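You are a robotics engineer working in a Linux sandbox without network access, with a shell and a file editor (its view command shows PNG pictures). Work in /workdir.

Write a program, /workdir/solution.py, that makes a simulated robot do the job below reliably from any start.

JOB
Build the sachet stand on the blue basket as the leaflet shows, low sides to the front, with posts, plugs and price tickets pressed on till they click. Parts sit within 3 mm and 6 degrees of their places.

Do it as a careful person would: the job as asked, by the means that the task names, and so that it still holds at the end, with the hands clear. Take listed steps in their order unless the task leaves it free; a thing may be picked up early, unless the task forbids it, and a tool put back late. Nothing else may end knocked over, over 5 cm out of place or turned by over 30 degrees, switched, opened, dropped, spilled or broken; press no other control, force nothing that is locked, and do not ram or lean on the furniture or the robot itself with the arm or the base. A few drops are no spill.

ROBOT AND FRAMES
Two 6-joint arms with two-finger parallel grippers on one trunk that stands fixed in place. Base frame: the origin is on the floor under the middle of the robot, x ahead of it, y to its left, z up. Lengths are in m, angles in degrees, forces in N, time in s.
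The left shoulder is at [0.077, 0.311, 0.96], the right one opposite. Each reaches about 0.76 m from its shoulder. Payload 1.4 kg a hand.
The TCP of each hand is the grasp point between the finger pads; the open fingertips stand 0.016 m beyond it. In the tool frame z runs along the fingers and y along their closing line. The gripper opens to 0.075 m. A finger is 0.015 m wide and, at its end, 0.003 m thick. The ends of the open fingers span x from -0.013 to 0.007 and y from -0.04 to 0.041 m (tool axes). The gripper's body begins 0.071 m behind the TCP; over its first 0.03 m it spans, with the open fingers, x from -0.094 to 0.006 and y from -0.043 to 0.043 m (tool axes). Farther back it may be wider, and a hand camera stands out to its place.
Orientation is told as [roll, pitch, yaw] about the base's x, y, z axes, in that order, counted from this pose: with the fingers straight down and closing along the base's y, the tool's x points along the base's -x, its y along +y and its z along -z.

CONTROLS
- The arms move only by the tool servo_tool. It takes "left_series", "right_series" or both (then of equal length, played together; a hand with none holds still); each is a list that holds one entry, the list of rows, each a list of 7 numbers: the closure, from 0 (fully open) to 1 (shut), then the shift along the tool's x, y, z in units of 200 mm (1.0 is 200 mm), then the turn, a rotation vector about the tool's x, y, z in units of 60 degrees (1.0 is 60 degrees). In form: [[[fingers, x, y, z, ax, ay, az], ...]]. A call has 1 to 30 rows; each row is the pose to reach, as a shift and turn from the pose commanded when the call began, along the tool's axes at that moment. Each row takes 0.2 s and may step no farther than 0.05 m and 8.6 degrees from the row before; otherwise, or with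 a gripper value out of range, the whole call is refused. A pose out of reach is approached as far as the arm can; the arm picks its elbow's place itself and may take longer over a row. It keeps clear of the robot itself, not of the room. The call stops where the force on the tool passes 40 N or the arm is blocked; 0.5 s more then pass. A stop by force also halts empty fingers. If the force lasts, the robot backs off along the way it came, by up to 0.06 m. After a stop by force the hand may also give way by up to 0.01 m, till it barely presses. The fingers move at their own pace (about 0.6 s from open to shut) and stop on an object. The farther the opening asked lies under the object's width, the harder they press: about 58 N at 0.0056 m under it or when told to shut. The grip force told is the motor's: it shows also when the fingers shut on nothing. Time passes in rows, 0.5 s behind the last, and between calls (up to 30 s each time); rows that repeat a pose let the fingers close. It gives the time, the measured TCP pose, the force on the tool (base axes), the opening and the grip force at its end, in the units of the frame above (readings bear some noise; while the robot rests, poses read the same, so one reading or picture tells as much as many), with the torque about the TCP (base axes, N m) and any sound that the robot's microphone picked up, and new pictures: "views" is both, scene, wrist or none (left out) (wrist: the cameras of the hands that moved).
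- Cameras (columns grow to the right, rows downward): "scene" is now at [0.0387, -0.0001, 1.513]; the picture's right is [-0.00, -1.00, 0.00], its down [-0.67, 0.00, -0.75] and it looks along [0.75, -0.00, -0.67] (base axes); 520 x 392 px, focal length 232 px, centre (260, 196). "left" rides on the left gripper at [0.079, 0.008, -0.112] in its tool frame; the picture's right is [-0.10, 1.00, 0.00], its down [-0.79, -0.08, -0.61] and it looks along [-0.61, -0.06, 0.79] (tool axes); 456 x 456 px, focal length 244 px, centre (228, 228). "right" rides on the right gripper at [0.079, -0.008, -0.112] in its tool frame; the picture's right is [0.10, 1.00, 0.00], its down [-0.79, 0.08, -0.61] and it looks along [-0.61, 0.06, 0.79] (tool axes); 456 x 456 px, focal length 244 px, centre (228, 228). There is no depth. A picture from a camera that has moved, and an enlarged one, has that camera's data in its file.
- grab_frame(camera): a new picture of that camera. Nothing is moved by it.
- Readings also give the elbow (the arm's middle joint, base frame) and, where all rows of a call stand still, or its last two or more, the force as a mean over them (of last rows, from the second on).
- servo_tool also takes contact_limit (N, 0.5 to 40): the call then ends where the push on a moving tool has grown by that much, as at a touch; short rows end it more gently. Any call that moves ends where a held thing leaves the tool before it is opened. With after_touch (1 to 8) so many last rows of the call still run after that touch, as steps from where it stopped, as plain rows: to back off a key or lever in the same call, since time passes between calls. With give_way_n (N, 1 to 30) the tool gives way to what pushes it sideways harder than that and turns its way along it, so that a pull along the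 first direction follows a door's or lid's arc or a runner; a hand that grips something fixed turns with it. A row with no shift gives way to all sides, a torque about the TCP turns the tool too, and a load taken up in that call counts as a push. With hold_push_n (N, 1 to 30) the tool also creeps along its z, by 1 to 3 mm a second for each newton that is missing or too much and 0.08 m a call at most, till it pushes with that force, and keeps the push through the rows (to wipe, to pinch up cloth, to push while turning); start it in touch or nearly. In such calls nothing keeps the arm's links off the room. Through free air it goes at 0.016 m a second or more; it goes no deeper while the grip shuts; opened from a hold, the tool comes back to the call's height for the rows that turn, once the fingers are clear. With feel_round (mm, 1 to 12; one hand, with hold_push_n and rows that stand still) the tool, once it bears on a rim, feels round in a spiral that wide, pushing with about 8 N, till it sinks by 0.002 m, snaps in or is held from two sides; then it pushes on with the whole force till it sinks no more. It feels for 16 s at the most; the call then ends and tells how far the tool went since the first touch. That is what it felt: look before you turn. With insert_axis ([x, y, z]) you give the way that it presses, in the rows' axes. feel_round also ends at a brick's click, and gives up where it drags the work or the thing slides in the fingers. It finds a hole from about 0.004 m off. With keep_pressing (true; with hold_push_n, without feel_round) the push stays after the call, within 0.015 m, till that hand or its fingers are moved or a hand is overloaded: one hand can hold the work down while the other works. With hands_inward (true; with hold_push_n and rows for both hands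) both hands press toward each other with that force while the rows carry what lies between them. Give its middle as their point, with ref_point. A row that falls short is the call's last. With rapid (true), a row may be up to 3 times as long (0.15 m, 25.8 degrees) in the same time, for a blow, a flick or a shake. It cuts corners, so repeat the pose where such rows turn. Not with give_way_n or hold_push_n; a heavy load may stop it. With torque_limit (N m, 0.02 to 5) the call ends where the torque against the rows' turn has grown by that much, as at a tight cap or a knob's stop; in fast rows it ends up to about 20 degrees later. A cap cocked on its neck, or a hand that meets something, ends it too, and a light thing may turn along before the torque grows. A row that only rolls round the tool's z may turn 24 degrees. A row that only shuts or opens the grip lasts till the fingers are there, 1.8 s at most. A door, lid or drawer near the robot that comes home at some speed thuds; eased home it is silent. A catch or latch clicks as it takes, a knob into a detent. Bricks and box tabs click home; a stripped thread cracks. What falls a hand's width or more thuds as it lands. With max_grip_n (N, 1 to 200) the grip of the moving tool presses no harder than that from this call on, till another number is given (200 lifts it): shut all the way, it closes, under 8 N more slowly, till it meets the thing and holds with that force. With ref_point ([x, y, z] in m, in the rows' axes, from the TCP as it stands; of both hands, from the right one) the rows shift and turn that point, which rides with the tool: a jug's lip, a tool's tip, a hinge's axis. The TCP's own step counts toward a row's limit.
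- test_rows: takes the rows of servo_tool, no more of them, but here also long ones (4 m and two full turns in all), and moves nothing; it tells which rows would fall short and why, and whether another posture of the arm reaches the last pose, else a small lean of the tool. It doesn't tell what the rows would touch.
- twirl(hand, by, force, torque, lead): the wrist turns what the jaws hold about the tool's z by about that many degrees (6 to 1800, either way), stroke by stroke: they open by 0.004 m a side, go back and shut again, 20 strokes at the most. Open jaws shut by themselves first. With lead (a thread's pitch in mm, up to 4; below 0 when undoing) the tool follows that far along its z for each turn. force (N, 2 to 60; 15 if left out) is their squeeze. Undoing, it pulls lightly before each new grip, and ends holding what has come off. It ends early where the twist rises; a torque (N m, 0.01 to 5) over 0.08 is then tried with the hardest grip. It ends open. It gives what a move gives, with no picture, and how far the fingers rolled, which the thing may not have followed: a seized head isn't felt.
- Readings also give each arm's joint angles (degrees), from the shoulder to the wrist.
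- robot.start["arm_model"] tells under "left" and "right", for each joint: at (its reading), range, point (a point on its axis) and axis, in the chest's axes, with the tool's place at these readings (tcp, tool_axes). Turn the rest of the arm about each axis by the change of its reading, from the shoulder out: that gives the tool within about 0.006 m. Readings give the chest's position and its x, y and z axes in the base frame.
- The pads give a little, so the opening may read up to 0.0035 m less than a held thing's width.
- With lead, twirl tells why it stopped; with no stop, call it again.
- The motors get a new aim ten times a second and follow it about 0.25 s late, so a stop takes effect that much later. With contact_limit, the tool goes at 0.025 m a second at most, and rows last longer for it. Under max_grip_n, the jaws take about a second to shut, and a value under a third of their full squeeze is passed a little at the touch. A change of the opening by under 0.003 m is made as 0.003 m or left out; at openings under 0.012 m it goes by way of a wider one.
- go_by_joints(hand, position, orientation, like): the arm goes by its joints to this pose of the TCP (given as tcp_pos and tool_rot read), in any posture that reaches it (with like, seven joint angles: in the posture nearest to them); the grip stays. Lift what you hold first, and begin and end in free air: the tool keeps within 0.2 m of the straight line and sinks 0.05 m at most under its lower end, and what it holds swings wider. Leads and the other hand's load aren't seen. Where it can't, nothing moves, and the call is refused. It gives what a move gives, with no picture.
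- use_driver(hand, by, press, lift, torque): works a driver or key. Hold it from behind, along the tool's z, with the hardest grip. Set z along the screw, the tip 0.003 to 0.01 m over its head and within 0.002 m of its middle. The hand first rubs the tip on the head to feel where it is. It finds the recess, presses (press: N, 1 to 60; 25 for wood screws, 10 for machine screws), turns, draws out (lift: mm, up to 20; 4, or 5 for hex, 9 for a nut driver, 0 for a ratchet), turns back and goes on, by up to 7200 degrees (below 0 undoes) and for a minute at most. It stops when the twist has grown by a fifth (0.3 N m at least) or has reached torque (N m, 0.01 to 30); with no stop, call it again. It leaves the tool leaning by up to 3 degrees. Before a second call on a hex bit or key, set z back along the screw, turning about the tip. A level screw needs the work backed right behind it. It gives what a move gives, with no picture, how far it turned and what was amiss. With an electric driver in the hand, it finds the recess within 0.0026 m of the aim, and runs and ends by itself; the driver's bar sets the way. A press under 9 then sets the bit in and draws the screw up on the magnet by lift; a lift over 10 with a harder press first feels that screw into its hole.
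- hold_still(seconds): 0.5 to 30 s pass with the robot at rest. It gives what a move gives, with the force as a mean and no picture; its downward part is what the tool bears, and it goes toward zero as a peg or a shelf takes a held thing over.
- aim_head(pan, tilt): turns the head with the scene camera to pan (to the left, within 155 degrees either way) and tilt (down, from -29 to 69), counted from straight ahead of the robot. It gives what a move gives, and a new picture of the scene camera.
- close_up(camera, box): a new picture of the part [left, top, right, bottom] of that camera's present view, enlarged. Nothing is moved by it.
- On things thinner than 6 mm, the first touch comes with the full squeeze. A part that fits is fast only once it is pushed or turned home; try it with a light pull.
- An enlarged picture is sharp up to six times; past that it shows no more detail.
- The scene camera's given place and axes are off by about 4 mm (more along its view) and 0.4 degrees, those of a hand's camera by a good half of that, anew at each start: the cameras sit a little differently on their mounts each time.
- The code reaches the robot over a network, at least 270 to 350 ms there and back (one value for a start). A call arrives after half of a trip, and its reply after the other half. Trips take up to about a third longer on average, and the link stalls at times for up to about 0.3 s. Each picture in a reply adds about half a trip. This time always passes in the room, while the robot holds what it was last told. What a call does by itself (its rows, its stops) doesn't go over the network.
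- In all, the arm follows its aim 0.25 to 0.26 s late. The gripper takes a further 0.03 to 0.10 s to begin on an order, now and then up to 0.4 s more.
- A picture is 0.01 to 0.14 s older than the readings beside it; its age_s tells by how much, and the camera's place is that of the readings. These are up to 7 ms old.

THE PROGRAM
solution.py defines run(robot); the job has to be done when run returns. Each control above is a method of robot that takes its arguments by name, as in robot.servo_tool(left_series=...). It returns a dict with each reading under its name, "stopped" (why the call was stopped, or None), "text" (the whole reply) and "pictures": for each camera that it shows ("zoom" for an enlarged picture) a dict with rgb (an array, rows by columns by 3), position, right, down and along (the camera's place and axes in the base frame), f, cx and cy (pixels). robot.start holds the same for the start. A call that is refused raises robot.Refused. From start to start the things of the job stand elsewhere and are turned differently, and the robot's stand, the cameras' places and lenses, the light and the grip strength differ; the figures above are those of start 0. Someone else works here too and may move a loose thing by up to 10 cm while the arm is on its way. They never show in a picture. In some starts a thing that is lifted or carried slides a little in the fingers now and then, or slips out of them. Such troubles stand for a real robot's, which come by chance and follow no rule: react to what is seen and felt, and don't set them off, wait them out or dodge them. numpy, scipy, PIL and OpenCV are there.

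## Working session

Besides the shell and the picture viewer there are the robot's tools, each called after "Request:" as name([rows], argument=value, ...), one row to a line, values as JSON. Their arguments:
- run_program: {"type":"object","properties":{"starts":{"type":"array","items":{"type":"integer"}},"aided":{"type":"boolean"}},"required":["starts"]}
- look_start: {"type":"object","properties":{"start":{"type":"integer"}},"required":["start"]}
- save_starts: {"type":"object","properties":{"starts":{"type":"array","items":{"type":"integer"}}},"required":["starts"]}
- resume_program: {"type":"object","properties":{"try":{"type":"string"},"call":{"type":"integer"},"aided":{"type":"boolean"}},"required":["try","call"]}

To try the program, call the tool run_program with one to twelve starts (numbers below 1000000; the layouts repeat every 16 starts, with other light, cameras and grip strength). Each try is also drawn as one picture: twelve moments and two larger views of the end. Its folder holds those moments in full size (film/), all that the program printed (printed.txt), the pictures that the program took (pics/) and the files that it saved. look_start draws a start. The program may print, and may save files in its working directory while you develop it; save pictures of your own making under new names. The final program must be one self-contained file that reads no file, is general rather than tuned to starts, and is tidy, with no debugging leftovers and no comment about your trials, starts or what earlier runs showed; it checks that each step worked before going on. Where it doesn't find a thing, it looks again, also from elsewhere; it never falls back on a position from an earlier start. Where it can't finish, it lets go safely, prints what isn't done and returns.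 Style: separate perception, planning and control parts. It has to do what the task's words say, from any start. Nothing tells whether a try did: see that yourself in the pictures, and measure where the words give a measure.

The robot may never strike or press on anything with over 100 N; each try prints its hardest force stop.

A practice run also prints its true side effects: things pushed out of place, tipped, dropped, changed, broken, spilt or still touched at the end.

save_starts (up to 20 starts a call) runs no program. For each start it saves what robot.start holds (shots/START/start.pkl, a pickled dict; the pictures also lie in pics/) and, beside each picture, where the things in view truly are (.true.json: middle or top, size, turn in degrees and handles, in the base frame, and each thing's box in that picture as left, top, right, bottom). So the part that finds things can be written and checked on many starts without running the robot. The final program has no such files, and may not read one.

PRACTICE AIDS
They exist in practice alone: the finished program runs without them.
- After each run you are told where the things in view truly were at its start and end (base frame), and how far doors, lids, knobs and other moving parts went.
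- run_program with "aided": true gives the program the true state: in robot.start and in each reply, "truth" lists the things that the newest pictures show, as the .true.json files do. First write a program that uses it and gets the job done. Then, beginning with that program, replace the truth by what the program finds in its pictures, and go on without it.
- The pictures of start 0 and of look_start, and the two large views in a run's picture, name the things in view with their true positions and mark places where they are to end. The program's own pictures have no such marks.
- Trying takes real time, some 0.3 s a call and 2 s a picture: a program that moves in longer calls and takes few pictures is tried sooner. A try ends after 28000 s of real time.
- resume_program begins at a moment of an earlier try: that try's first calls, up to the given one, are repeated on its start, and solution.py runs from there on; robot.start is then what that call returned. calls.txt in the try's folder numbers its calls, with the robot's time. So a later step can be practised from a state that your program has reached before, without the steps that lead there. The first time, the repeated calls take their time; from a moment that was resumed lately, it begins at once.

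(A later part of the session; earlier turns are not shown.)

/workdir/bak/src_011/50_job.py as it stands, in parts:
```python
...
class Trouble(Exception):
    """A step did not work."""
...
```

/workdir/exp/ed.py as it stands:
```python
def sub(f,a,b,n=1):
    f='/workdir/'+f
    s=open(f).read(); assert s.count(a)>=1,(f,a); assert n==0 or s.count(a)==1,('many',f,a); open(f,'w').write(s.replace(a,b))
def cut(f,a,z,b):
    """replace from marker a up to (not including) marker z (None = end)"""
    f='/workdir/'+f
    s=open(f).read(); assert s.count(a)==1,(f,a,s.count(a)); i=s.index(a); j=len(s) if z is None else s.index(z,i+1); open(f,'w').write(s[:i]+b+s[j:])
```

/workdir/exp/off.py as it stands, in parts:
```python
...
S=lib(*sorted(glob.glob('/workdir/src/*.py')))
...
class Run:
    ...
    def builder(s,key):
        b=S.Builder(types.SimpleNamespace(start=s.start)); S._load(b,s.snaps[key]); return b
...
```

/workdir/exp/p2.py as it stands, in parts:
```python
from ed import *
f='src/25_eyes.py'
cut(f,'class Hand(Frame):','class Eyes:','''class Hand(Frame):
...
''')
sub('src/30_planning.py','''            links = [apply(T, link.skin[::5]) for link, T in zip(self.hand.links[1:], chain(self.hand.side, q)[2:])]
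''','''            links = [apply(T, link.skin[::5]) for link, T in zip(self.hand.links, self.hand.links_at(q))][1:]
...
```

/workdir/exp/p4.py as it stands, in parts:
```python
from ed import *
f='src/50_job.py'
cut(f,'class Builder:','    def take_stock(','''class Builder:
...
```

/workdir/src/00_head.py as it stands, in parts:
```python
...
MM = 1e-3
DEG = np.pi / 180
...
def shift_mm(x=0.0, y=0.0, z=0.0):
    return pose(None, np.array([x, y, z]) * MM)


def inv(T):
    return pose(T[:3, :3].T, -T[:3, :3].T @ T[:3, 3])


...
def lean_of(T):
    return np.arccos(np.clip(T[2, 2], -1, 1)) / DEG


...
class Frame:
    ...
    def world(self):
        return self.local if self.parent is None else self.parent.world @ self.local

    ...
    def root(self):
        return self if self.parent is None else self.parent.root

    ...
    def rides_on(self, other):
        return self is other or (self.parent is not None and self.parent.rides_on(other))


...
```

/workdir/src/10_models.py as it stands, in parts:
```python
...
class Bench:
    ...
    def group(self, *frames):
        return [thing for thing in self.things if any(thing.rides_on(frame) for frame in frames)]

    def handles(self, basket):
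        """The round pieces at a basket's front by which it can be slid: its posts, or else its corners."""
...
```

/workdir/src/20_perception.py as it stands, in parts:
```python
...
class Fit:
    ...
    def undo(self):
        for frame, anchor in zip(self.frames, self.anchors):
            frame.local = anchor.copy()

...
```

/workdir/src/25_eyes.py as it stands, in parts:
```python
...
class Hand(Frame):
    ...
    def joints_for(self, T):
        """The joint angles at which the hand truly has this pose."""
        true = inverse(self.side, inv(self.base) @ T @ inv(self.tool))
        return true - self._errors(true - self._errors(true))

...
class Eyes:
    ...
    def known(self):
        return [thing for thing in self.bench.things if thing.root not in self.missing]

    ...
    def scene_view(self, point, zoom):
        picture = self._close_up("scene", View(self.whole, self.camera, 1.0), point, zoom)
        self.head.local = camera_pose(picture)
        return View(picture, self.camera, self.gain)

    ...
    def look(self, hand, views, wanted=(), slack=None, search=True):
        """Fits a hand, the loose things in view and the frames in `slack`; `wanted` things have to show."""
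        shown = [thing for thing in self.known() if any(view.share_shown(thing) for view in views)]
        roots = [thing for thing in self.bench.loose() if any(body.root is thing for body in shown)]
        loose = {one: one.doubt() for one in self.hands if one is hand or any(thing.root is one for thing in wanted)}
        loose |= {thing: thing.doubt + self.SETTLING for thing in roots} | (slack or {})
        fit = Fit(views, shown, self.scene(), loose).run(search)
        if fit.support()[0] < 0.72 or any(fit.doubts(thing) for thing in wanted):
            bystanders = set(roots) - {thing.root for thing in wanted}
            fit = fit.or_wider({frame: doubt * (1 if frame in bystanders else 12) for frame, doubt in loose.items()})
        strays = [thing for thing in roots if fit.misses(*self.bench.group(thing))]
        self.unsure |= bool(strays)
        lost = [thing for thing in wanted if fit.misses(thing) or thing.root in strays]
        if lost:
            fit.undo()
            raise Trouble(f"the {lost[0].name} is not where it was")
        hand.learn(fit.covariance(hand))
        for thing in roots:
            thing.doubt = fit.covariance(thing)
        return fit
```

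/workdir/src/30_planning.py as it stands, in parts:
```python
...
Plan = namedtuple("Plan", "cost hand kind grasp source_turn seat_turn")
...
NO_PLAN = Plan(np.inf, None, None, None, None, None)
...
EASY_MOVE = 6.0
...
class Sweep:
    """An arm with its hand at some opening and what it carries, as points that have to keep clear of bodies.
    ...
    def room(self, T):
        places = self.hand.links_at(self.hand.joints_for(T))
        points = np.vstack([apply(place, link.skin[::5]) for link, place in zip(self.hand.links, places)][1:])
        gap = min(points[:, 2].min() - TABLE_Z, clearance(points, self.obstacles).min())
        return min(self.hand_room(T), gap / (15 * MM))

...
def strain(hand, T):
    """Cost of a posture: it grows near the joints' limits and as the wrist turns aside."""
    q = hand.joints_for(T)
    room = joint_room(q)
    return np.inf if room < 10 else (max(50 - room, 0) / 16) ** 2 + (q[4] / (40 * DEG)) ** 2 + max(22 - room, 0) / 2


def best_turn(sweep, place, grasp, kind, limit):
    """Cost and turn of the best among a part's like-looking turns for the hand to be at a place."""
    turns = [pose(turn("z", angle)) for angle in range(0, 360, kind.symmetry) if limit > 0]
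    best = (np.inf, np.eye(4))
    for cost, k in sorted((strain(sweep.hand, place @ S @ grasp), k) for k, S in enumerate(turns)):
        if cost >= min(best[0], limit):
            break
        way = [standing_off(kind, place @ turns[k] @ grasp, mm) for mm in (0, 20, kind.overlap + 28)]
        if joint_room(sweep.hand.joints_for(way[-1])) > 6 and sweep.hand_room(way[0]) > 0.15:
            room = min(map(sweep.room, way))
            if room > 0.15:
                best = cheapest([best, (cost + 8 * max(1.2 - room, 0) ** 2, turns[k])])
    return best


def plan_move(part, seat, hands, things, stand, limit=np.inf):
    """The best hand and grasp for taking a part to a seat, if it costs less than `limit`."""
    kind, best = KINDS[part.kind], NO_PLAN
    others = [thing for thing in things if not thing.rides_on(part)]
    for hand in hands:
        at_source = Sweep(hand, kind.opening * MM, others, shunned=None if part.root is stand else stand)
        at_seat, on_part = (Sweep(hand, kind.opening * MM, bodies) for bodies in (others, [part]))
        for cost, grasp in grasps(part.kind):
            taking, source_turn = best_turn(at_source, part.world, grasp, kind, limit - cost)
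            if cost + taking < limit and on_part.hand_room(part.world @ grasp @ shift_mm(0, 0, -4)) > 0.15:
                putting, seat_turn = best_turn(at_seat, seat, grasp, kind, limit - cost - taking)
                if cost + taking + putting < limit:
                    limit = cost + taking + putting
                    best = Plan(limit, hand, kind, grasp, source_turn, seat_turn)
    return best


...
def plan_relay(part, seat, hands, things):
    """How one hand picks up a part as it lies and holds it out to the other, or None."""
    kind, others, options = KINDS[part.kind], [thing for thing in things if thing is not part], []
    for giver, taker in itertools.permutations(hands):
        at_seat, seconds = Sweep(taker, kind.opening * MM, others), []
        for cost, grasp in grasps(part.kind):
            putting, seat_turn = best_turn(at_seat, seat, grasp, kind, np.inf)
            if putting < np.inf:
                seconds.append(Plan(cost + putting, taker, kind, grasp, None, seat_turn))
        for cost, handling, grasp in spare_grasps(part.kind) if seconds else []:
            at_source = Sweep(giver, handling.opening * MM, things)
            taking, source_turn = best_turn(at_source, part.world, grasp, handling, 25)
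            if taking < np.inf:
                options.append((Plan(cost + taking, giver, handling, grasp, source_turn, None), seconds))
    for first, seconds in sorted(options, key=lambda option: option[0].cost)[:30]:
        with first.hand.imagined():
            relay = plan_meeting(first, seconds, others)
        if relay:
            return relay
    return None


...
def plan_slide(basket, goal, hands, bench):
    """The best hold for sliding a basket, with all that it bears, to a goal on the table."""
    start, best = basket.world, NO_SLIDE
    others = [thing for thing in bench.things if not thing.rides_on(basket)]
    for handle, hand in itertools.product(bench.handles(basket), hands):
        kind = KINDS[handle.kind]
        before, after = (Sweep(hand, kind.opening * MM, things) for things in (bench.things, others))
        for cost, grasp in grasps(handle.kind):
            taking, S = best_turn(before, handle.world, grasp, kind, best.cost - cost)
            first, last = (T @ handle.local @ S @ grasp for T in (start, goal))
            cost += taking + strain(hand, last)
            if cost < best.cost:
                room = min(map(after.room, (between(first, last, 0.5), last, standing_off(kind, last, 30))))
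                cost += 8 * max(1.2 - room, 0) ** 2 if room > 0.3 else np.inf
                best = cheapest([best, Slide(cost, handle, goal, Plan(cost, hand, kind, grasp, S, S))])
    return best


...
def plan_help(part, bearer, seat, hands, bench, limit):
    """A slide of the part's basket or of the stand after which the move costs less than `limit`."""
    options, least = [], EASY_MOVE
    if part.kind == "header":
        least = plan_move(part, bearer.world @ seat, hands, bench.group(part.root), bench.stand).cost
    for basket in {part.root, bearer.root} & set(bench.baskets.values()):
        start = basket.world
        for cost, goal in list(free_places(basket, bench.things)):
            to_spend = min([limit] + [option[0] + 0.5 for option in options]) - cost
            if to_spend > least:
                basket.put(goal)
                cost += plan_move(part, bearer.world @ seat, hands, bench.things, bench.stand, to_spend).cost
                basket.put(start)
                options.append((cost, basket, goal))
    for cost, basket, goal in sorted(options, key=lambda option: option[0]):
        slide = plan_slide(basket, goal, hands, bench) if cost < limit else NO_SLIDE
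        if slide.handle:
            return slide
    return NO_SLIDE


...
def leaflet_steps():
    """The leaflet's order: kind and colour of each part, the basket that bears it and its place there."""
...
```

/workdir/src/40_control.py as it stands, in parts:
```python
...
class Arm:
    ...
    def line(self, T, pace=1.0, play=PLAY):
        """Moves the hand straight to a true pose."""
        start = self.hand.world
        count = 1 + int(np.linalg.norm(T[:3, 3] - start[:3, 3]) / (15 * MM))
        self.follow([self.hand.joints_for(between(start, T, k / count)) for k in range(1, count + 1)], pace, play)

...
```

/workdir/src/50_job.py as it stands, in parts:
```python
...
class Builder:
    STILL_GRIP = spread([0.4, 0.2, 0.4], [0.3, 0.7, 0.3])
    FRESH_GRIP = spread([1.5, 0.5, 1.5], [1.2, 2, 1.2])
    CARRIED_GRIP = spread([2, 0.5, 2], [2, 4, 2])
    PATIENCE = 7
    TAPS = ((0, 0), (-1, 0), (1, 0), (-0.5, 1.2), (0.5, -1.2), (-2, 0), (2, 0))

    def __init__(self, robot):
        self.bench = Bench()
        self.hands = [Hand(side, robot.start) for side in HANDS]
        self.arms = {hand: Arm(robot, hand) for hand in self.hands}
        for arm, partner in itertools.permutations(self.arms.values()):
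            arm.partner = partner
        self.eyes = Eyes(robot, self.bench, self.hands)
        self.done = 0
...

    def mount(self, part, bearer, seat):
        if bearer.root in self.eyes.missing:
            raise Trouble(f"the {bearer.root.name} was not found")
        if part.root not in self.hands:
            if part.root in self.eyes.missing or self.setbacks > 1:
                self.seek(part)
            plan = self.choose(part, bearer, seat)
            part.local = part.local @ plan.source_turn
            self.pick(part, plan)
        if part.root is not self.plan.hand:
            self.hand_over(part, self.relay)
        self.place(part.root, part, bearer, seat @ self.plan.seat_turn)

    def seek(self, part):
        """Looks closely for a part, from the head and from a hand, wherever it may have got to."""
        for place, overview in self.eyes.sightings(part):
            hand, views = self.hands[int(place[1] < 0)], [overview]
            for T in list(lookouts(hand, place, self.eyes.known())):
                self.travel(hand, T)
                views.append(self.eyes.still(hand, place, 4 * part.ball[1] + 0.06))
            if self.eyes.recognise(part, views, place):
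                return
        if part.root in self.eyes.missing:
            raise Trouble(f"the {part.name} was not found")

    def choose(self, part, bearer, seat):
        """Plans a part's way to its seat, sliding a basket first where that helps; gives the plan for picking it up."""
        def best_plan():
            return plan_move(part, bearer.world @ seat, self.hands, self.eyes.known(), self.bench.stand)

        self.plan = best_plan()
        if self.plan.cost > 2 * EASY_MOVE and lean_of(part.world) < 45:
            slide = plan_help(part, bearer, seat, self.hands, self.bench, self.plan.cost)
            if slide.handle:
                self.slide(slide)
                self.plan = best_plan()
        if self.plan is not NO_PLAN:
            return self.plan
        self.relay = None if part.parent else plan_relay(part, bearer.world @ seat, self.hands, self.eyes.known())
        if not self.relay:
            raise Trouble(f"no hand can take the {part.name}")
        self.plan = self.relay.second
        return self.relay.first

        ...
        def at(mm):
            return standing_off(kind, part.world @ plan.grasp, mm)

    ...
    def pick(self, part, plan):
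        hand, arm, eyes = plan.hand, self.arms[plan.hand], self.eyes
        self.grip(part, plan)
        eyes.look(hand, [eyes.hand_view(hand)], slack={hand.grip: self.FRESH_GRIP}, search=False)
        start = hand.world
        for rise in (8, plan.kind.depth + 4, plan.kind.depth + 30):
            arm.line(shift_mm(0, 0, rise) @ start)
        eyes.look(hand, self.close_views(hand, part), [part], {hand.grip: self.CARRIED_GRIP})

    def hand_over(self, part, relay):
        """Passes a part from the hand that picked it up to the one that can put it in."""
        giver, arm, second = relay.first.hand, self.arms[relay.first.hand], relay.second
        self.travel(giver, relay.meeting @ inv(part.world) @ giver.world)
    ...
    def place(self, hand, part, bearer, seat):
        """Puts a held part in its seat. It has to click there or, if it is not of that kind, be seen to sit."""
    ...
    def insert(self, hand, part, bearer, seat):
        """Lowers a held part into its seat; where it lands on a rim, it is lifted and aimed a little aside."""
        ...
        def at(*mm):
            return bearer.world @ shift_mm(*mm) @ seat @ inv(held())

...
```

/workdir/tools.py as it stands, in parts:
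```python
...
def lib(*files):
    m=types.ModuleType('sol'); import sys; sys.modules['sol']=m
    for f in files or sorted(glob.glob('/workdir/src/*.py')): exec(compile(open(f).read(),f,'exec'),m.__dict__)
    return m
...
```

View /tmp/a.png

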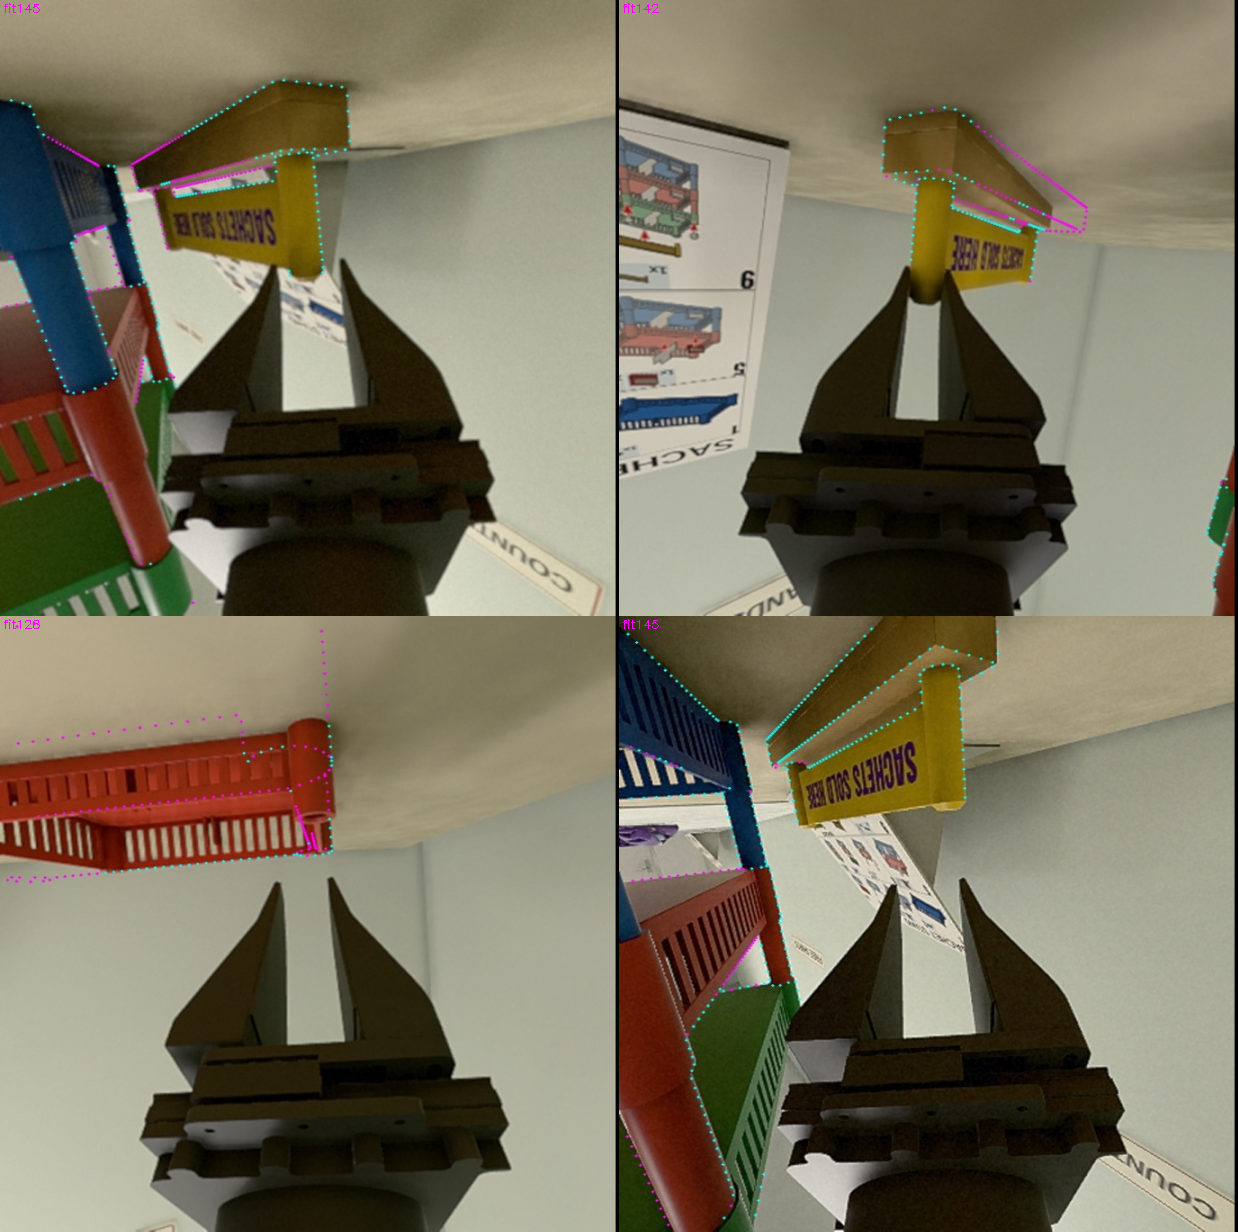

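```bash
cd /workdir && nproc && cat > /tmp/e3.py <<'E'
import sys; sys.path.insert(0,'exp')
from ed import *
P='src/30_planning.py'; J='src/50_job.py'; E_='src/25_eyes.py'
sub(P,'''def best_turn(sweep, place, grasp, kind, limit):''','''def seating_strain(hand, T):
    """Cost of a posture for fine work, which an arm does badly with its elbow nearly straight."""
    return strain(hand, T) + max(50 - hand.joints_for(T)[2] / DEG, 0) / 3


def best_turn(sweep, place, grasp, kind, limit, judge=strain):''')
sub(P,"sorted((strain(sweep.hand, place @ S @ grasp), k)","sorted((judge(sweep.hand, place @ S @ grasp), k)")
sub(P,"best_turn(at_seat, seat, grasp, kind, limit - cost - taking)","best_turn(at_seat, seat, grasp, kind, limit - cost - taking, seating_strain)")
sub(P,"best_turn(at_seat, seat, grasp, kind, np.inf)","best_turn(at_seat, seat, grasp, kind, np.inf, seating_strain)")
sub(P,'''    others = [thing for thing in things if not thing.rides_on(part)]
    for hand in hands:
''','''    others = [thing for thing in things if not thing.rides_on(part)]
    if part.root in hands:
        hand, grasp = part.root, inv(part.world) @ part.root.world
        cost, seat_turn = best_turn(Sweep(hand, kind.opening * MM, others), seat, grasp, kind, limit, seating_strain)
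        return Plan(cost, hand, kind, grasp, np.eye(4), seat_turn) if cost < limit else NO_PLAN
    for hand in hands:
''')
sub(P,'''        slide = plan_slide(basket, goal, hands, bench) if cost''','''        slide = plan_slide(basket, goal, hands, bench) if cost''')
sub(P,'''    for handle, hand in itertools.product(bench.handles(basket), hands):''','''    for handle, hand in itertools.product(bench.handles(basket), [hand for hand in hands if not bench.group(hand)]):''')
cut(J,"    def mount(self","    def seek(self",'''    def mount(self, part, bearer, seat):
        if bearer.root in self.eyes.missing:
            raise Trouble(f"the {bearer.root.name} was not found")
        if part.root not in self.hands:
            if part.root in self.eyes.missing or self.setbacks > 1:
                self.seek(part)
            plan = self.choose(part, bearer, seat)
            part.local = part.local @ plan.source_turn
            self.pick(part, plan)
        elif part.root is self.plan.hand and (plan := self.prepare(part, bearer, seat)) is not NO_PLAN:
            self.plan = plan
        if part.root is not self.plan.hand:
            self.hand_over(part, self.relay)
        self.place(part.root, part, bearer, seat @ self.plan.seat_turn)

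''')
cut(J,"    def choose(self","        if self.plan is not NO_PLAN:",'''    def prepare(self, part, bearer, seat):
        """Plans a part's way to its seat with one hand, sliding a basket first where that helps."""
        def best_plan():
            return plan_move(part, bearer.world @ seat, self.hands, self.eyes.known(), self.bench.stand)

        plan = best_plan()
        if plan.cost > 2 * EASY_MOVE and (part.root in self.hands or lean_of(part.world) < 45):
            slide = plan_help(part, bearer, seat, self.hands, self.bench, plan.cost)
            if slide.handle:
                self.slide(slide)
                return best_plan()
        return plan

    def choose(self, part, bearer, seat):
        """Settles on a part's way to its seat, with one hand or else with both; gives the plan for picking it up."""
        self.plan = self.prepare(part, bearer, seat)
''')
sub(J,'''{hand.grip: self.CARRIED_GRIP})
        arm.line(at(way_in, 0, kind.depth + 10))
''','''{hand.grip: self.CARRIED_GRIP})
        if hand.joints_for(at(aim, 0, 0))[2] < self.LEAST_ELBOW and not self.setbacks:
            raise Trouble(f"the {part.name}'s place is at the end of the {hand.side} arm's reach")
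        arm.line(at(way_in, 0, kind.depth + 10))
''')
sub(J,"    PATIENCE = 7\n","    PATIENCE = 7\n    LEAST_ELBOW = 31 * DEG\n")
sub(E_,'''for thing in wanted):
            bystanders''','''for thing in wanted):
            if search and wanted and len(views) == 1:
                fit.undo()
                return self.look(hand, [*views, self.scene_view(wanted[-1].world[:3, 3], 4.5)], wanted, slack)
            bystanders''')
sub(E_,'''`wanted` things have to show."""''','''`wanted` things have to show.

        Where the hand's picture leaves a doubt about them, the head's camera is asked too.
        """''')
E
./py /tmp/e3.py; cat > exp/t65.py <<'E'
from off import *
steps=list(S.leaflet_steps())
O=lib(*sorted(glob.glob('/workdir/bak/src_023/*.py')))
R=Run(sys.argv[1]); out=[]
for n in (0,1,4,6,7,8,11,13,15,17):
    b=R.builder('step%d'%n); kind,colour,bearer,at=steps[n]
    part=min([t for t in b.bench.things if (t.kind,t.colour)==(kind,colour) and not t.rides_on(b.bench.stand)],key=lambda p:p.world[1,3])
    B=b.bench.baskets[bearer]; seat=B.world@S.shift_mm(*at); r=[]
    for M in (O,S):
        p=M.plan_move(part,seat,b.hands,b.bench.things,b.bench.stand)
        if not p.hand: r.append(('none',0)); continue
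        T=seat@p.seat_turn@p.grasp; sw=S.Sweep(p.hand,p.kind.opening*S.MM,[t for t in b.bench.things if t is not part]); e=p.hand.joints_for(T)[2]/S.DEG
        r.append(('%s c%.0f t%.0f e%.0f/%.0f r%.1f/%.1f'%(p.hand.side[0],p.cost,180-S.lean_of(p.grasp),p.hand.joints_for(part.world@p.source_turn@p.grasp)[2]/S.DEG,e,sw.room(part.world@p.source_turn@p.grasp),sw.room(T)),e))
    if r[0][1]<43 or p.cost>12:
        s=''
        if p.cost>12:
            sl=S.plan_help(part,B,S.shift_mm(*at),b.hands,b.bench,p.cost); s='slide %s'%(sl.handle and (sl.handle.parent.name,np.round((sl.goal-sl.handle.parent.world)[:2,3]*1e3).tolist(),round(sl.cost)),)
        print(sys.argv[1][9:],n,r[0][0],'->',r[1][0],s,flush=True)
E
time (ls runs | grep -E '^023' | xargs -P 4 -n1 ./py exp/t65.py | sort -n -k2)
```

```text
2
29 1 r c4 t44 e107/41 r2.3/1.4 -> r c6 t48 e111/52 r1.8/0.6 
36 6 none -> none slide ('red basket', [-45.0, -20.0], 5)
29 11 l c11 t72 e135/48 r0.4/2.3 -> l c12 t72 e135/48 r0.4/2.3 slide ('blue basket', [-15.0, 20.0], 3)
29 15 none -> none slide ('blue basket', [-30.0, 0.0], 3)
29 17 none -> none slide ('blue basket', [-30.0, -20.0], 4)
real	1m33.035s
user	2m56.328s
sys	0m0.838s
```

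```bash
cd /workdir && ls && ls bak runs 2>/dev/null | head -80; wc -l src/*
```

```text
bak
build.py
dev.py
exp
ln.sh
mont.py
pics
py
runs
shots
show.sh
solution.py
src
start0
tools.py
bak:
src_011
src_014
src_015a
src_017
src_019
src_021
src_023

runs:
003_start11
004_start11
005_start11
006_start11
007_start0
007_start10
007_start3
007_start5
008_start0
009_start0
009_start3
010_start11
011_start11
012_start0
012_start10
012_start12
012_start14
012_start3
012_start4
013_start3
014_start0
014_start1
014_start10
014_start12
014_start14
014_start2
014_start4
014_start5
015_start0
015_start10
015_start12
015_start9
016_start0
017_start0
018_start0
018_start13
018_start14
018_start16
018_start3
018_start32
018_start48
018_start6
019_start17
019_start18
019_start19
019_start20
019_start21
019_start22
019_start23
019_start24
019_start25
019_start26
019_start27
019_start28
020_start1
020_start2
020_start4
020_start5
021_start0
021_start11
021_start13
021_start3
021_start6
021_start9
022_start0
022_start11
022_start6
022_start9
023_start29
023_start30
022 = aided drop test 0,6,9,11 after fix (no force stops); next folder 023
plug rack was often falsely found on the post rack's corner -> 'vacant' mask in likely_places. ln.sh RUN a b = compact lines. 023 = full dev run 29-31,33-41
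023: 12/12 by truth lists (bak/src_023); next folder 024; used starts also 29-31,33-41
  254 src/00_head.py
  187 src/10_models.py
   59 src/15_kinematics.py
  312 src/20_perception.py
  102 src/22_fallen.py
  299 src/25_eyes.py
  326 src/30_planning.py
  156 src/40_control.py
  362 src/50_job.py
 2057 total
```

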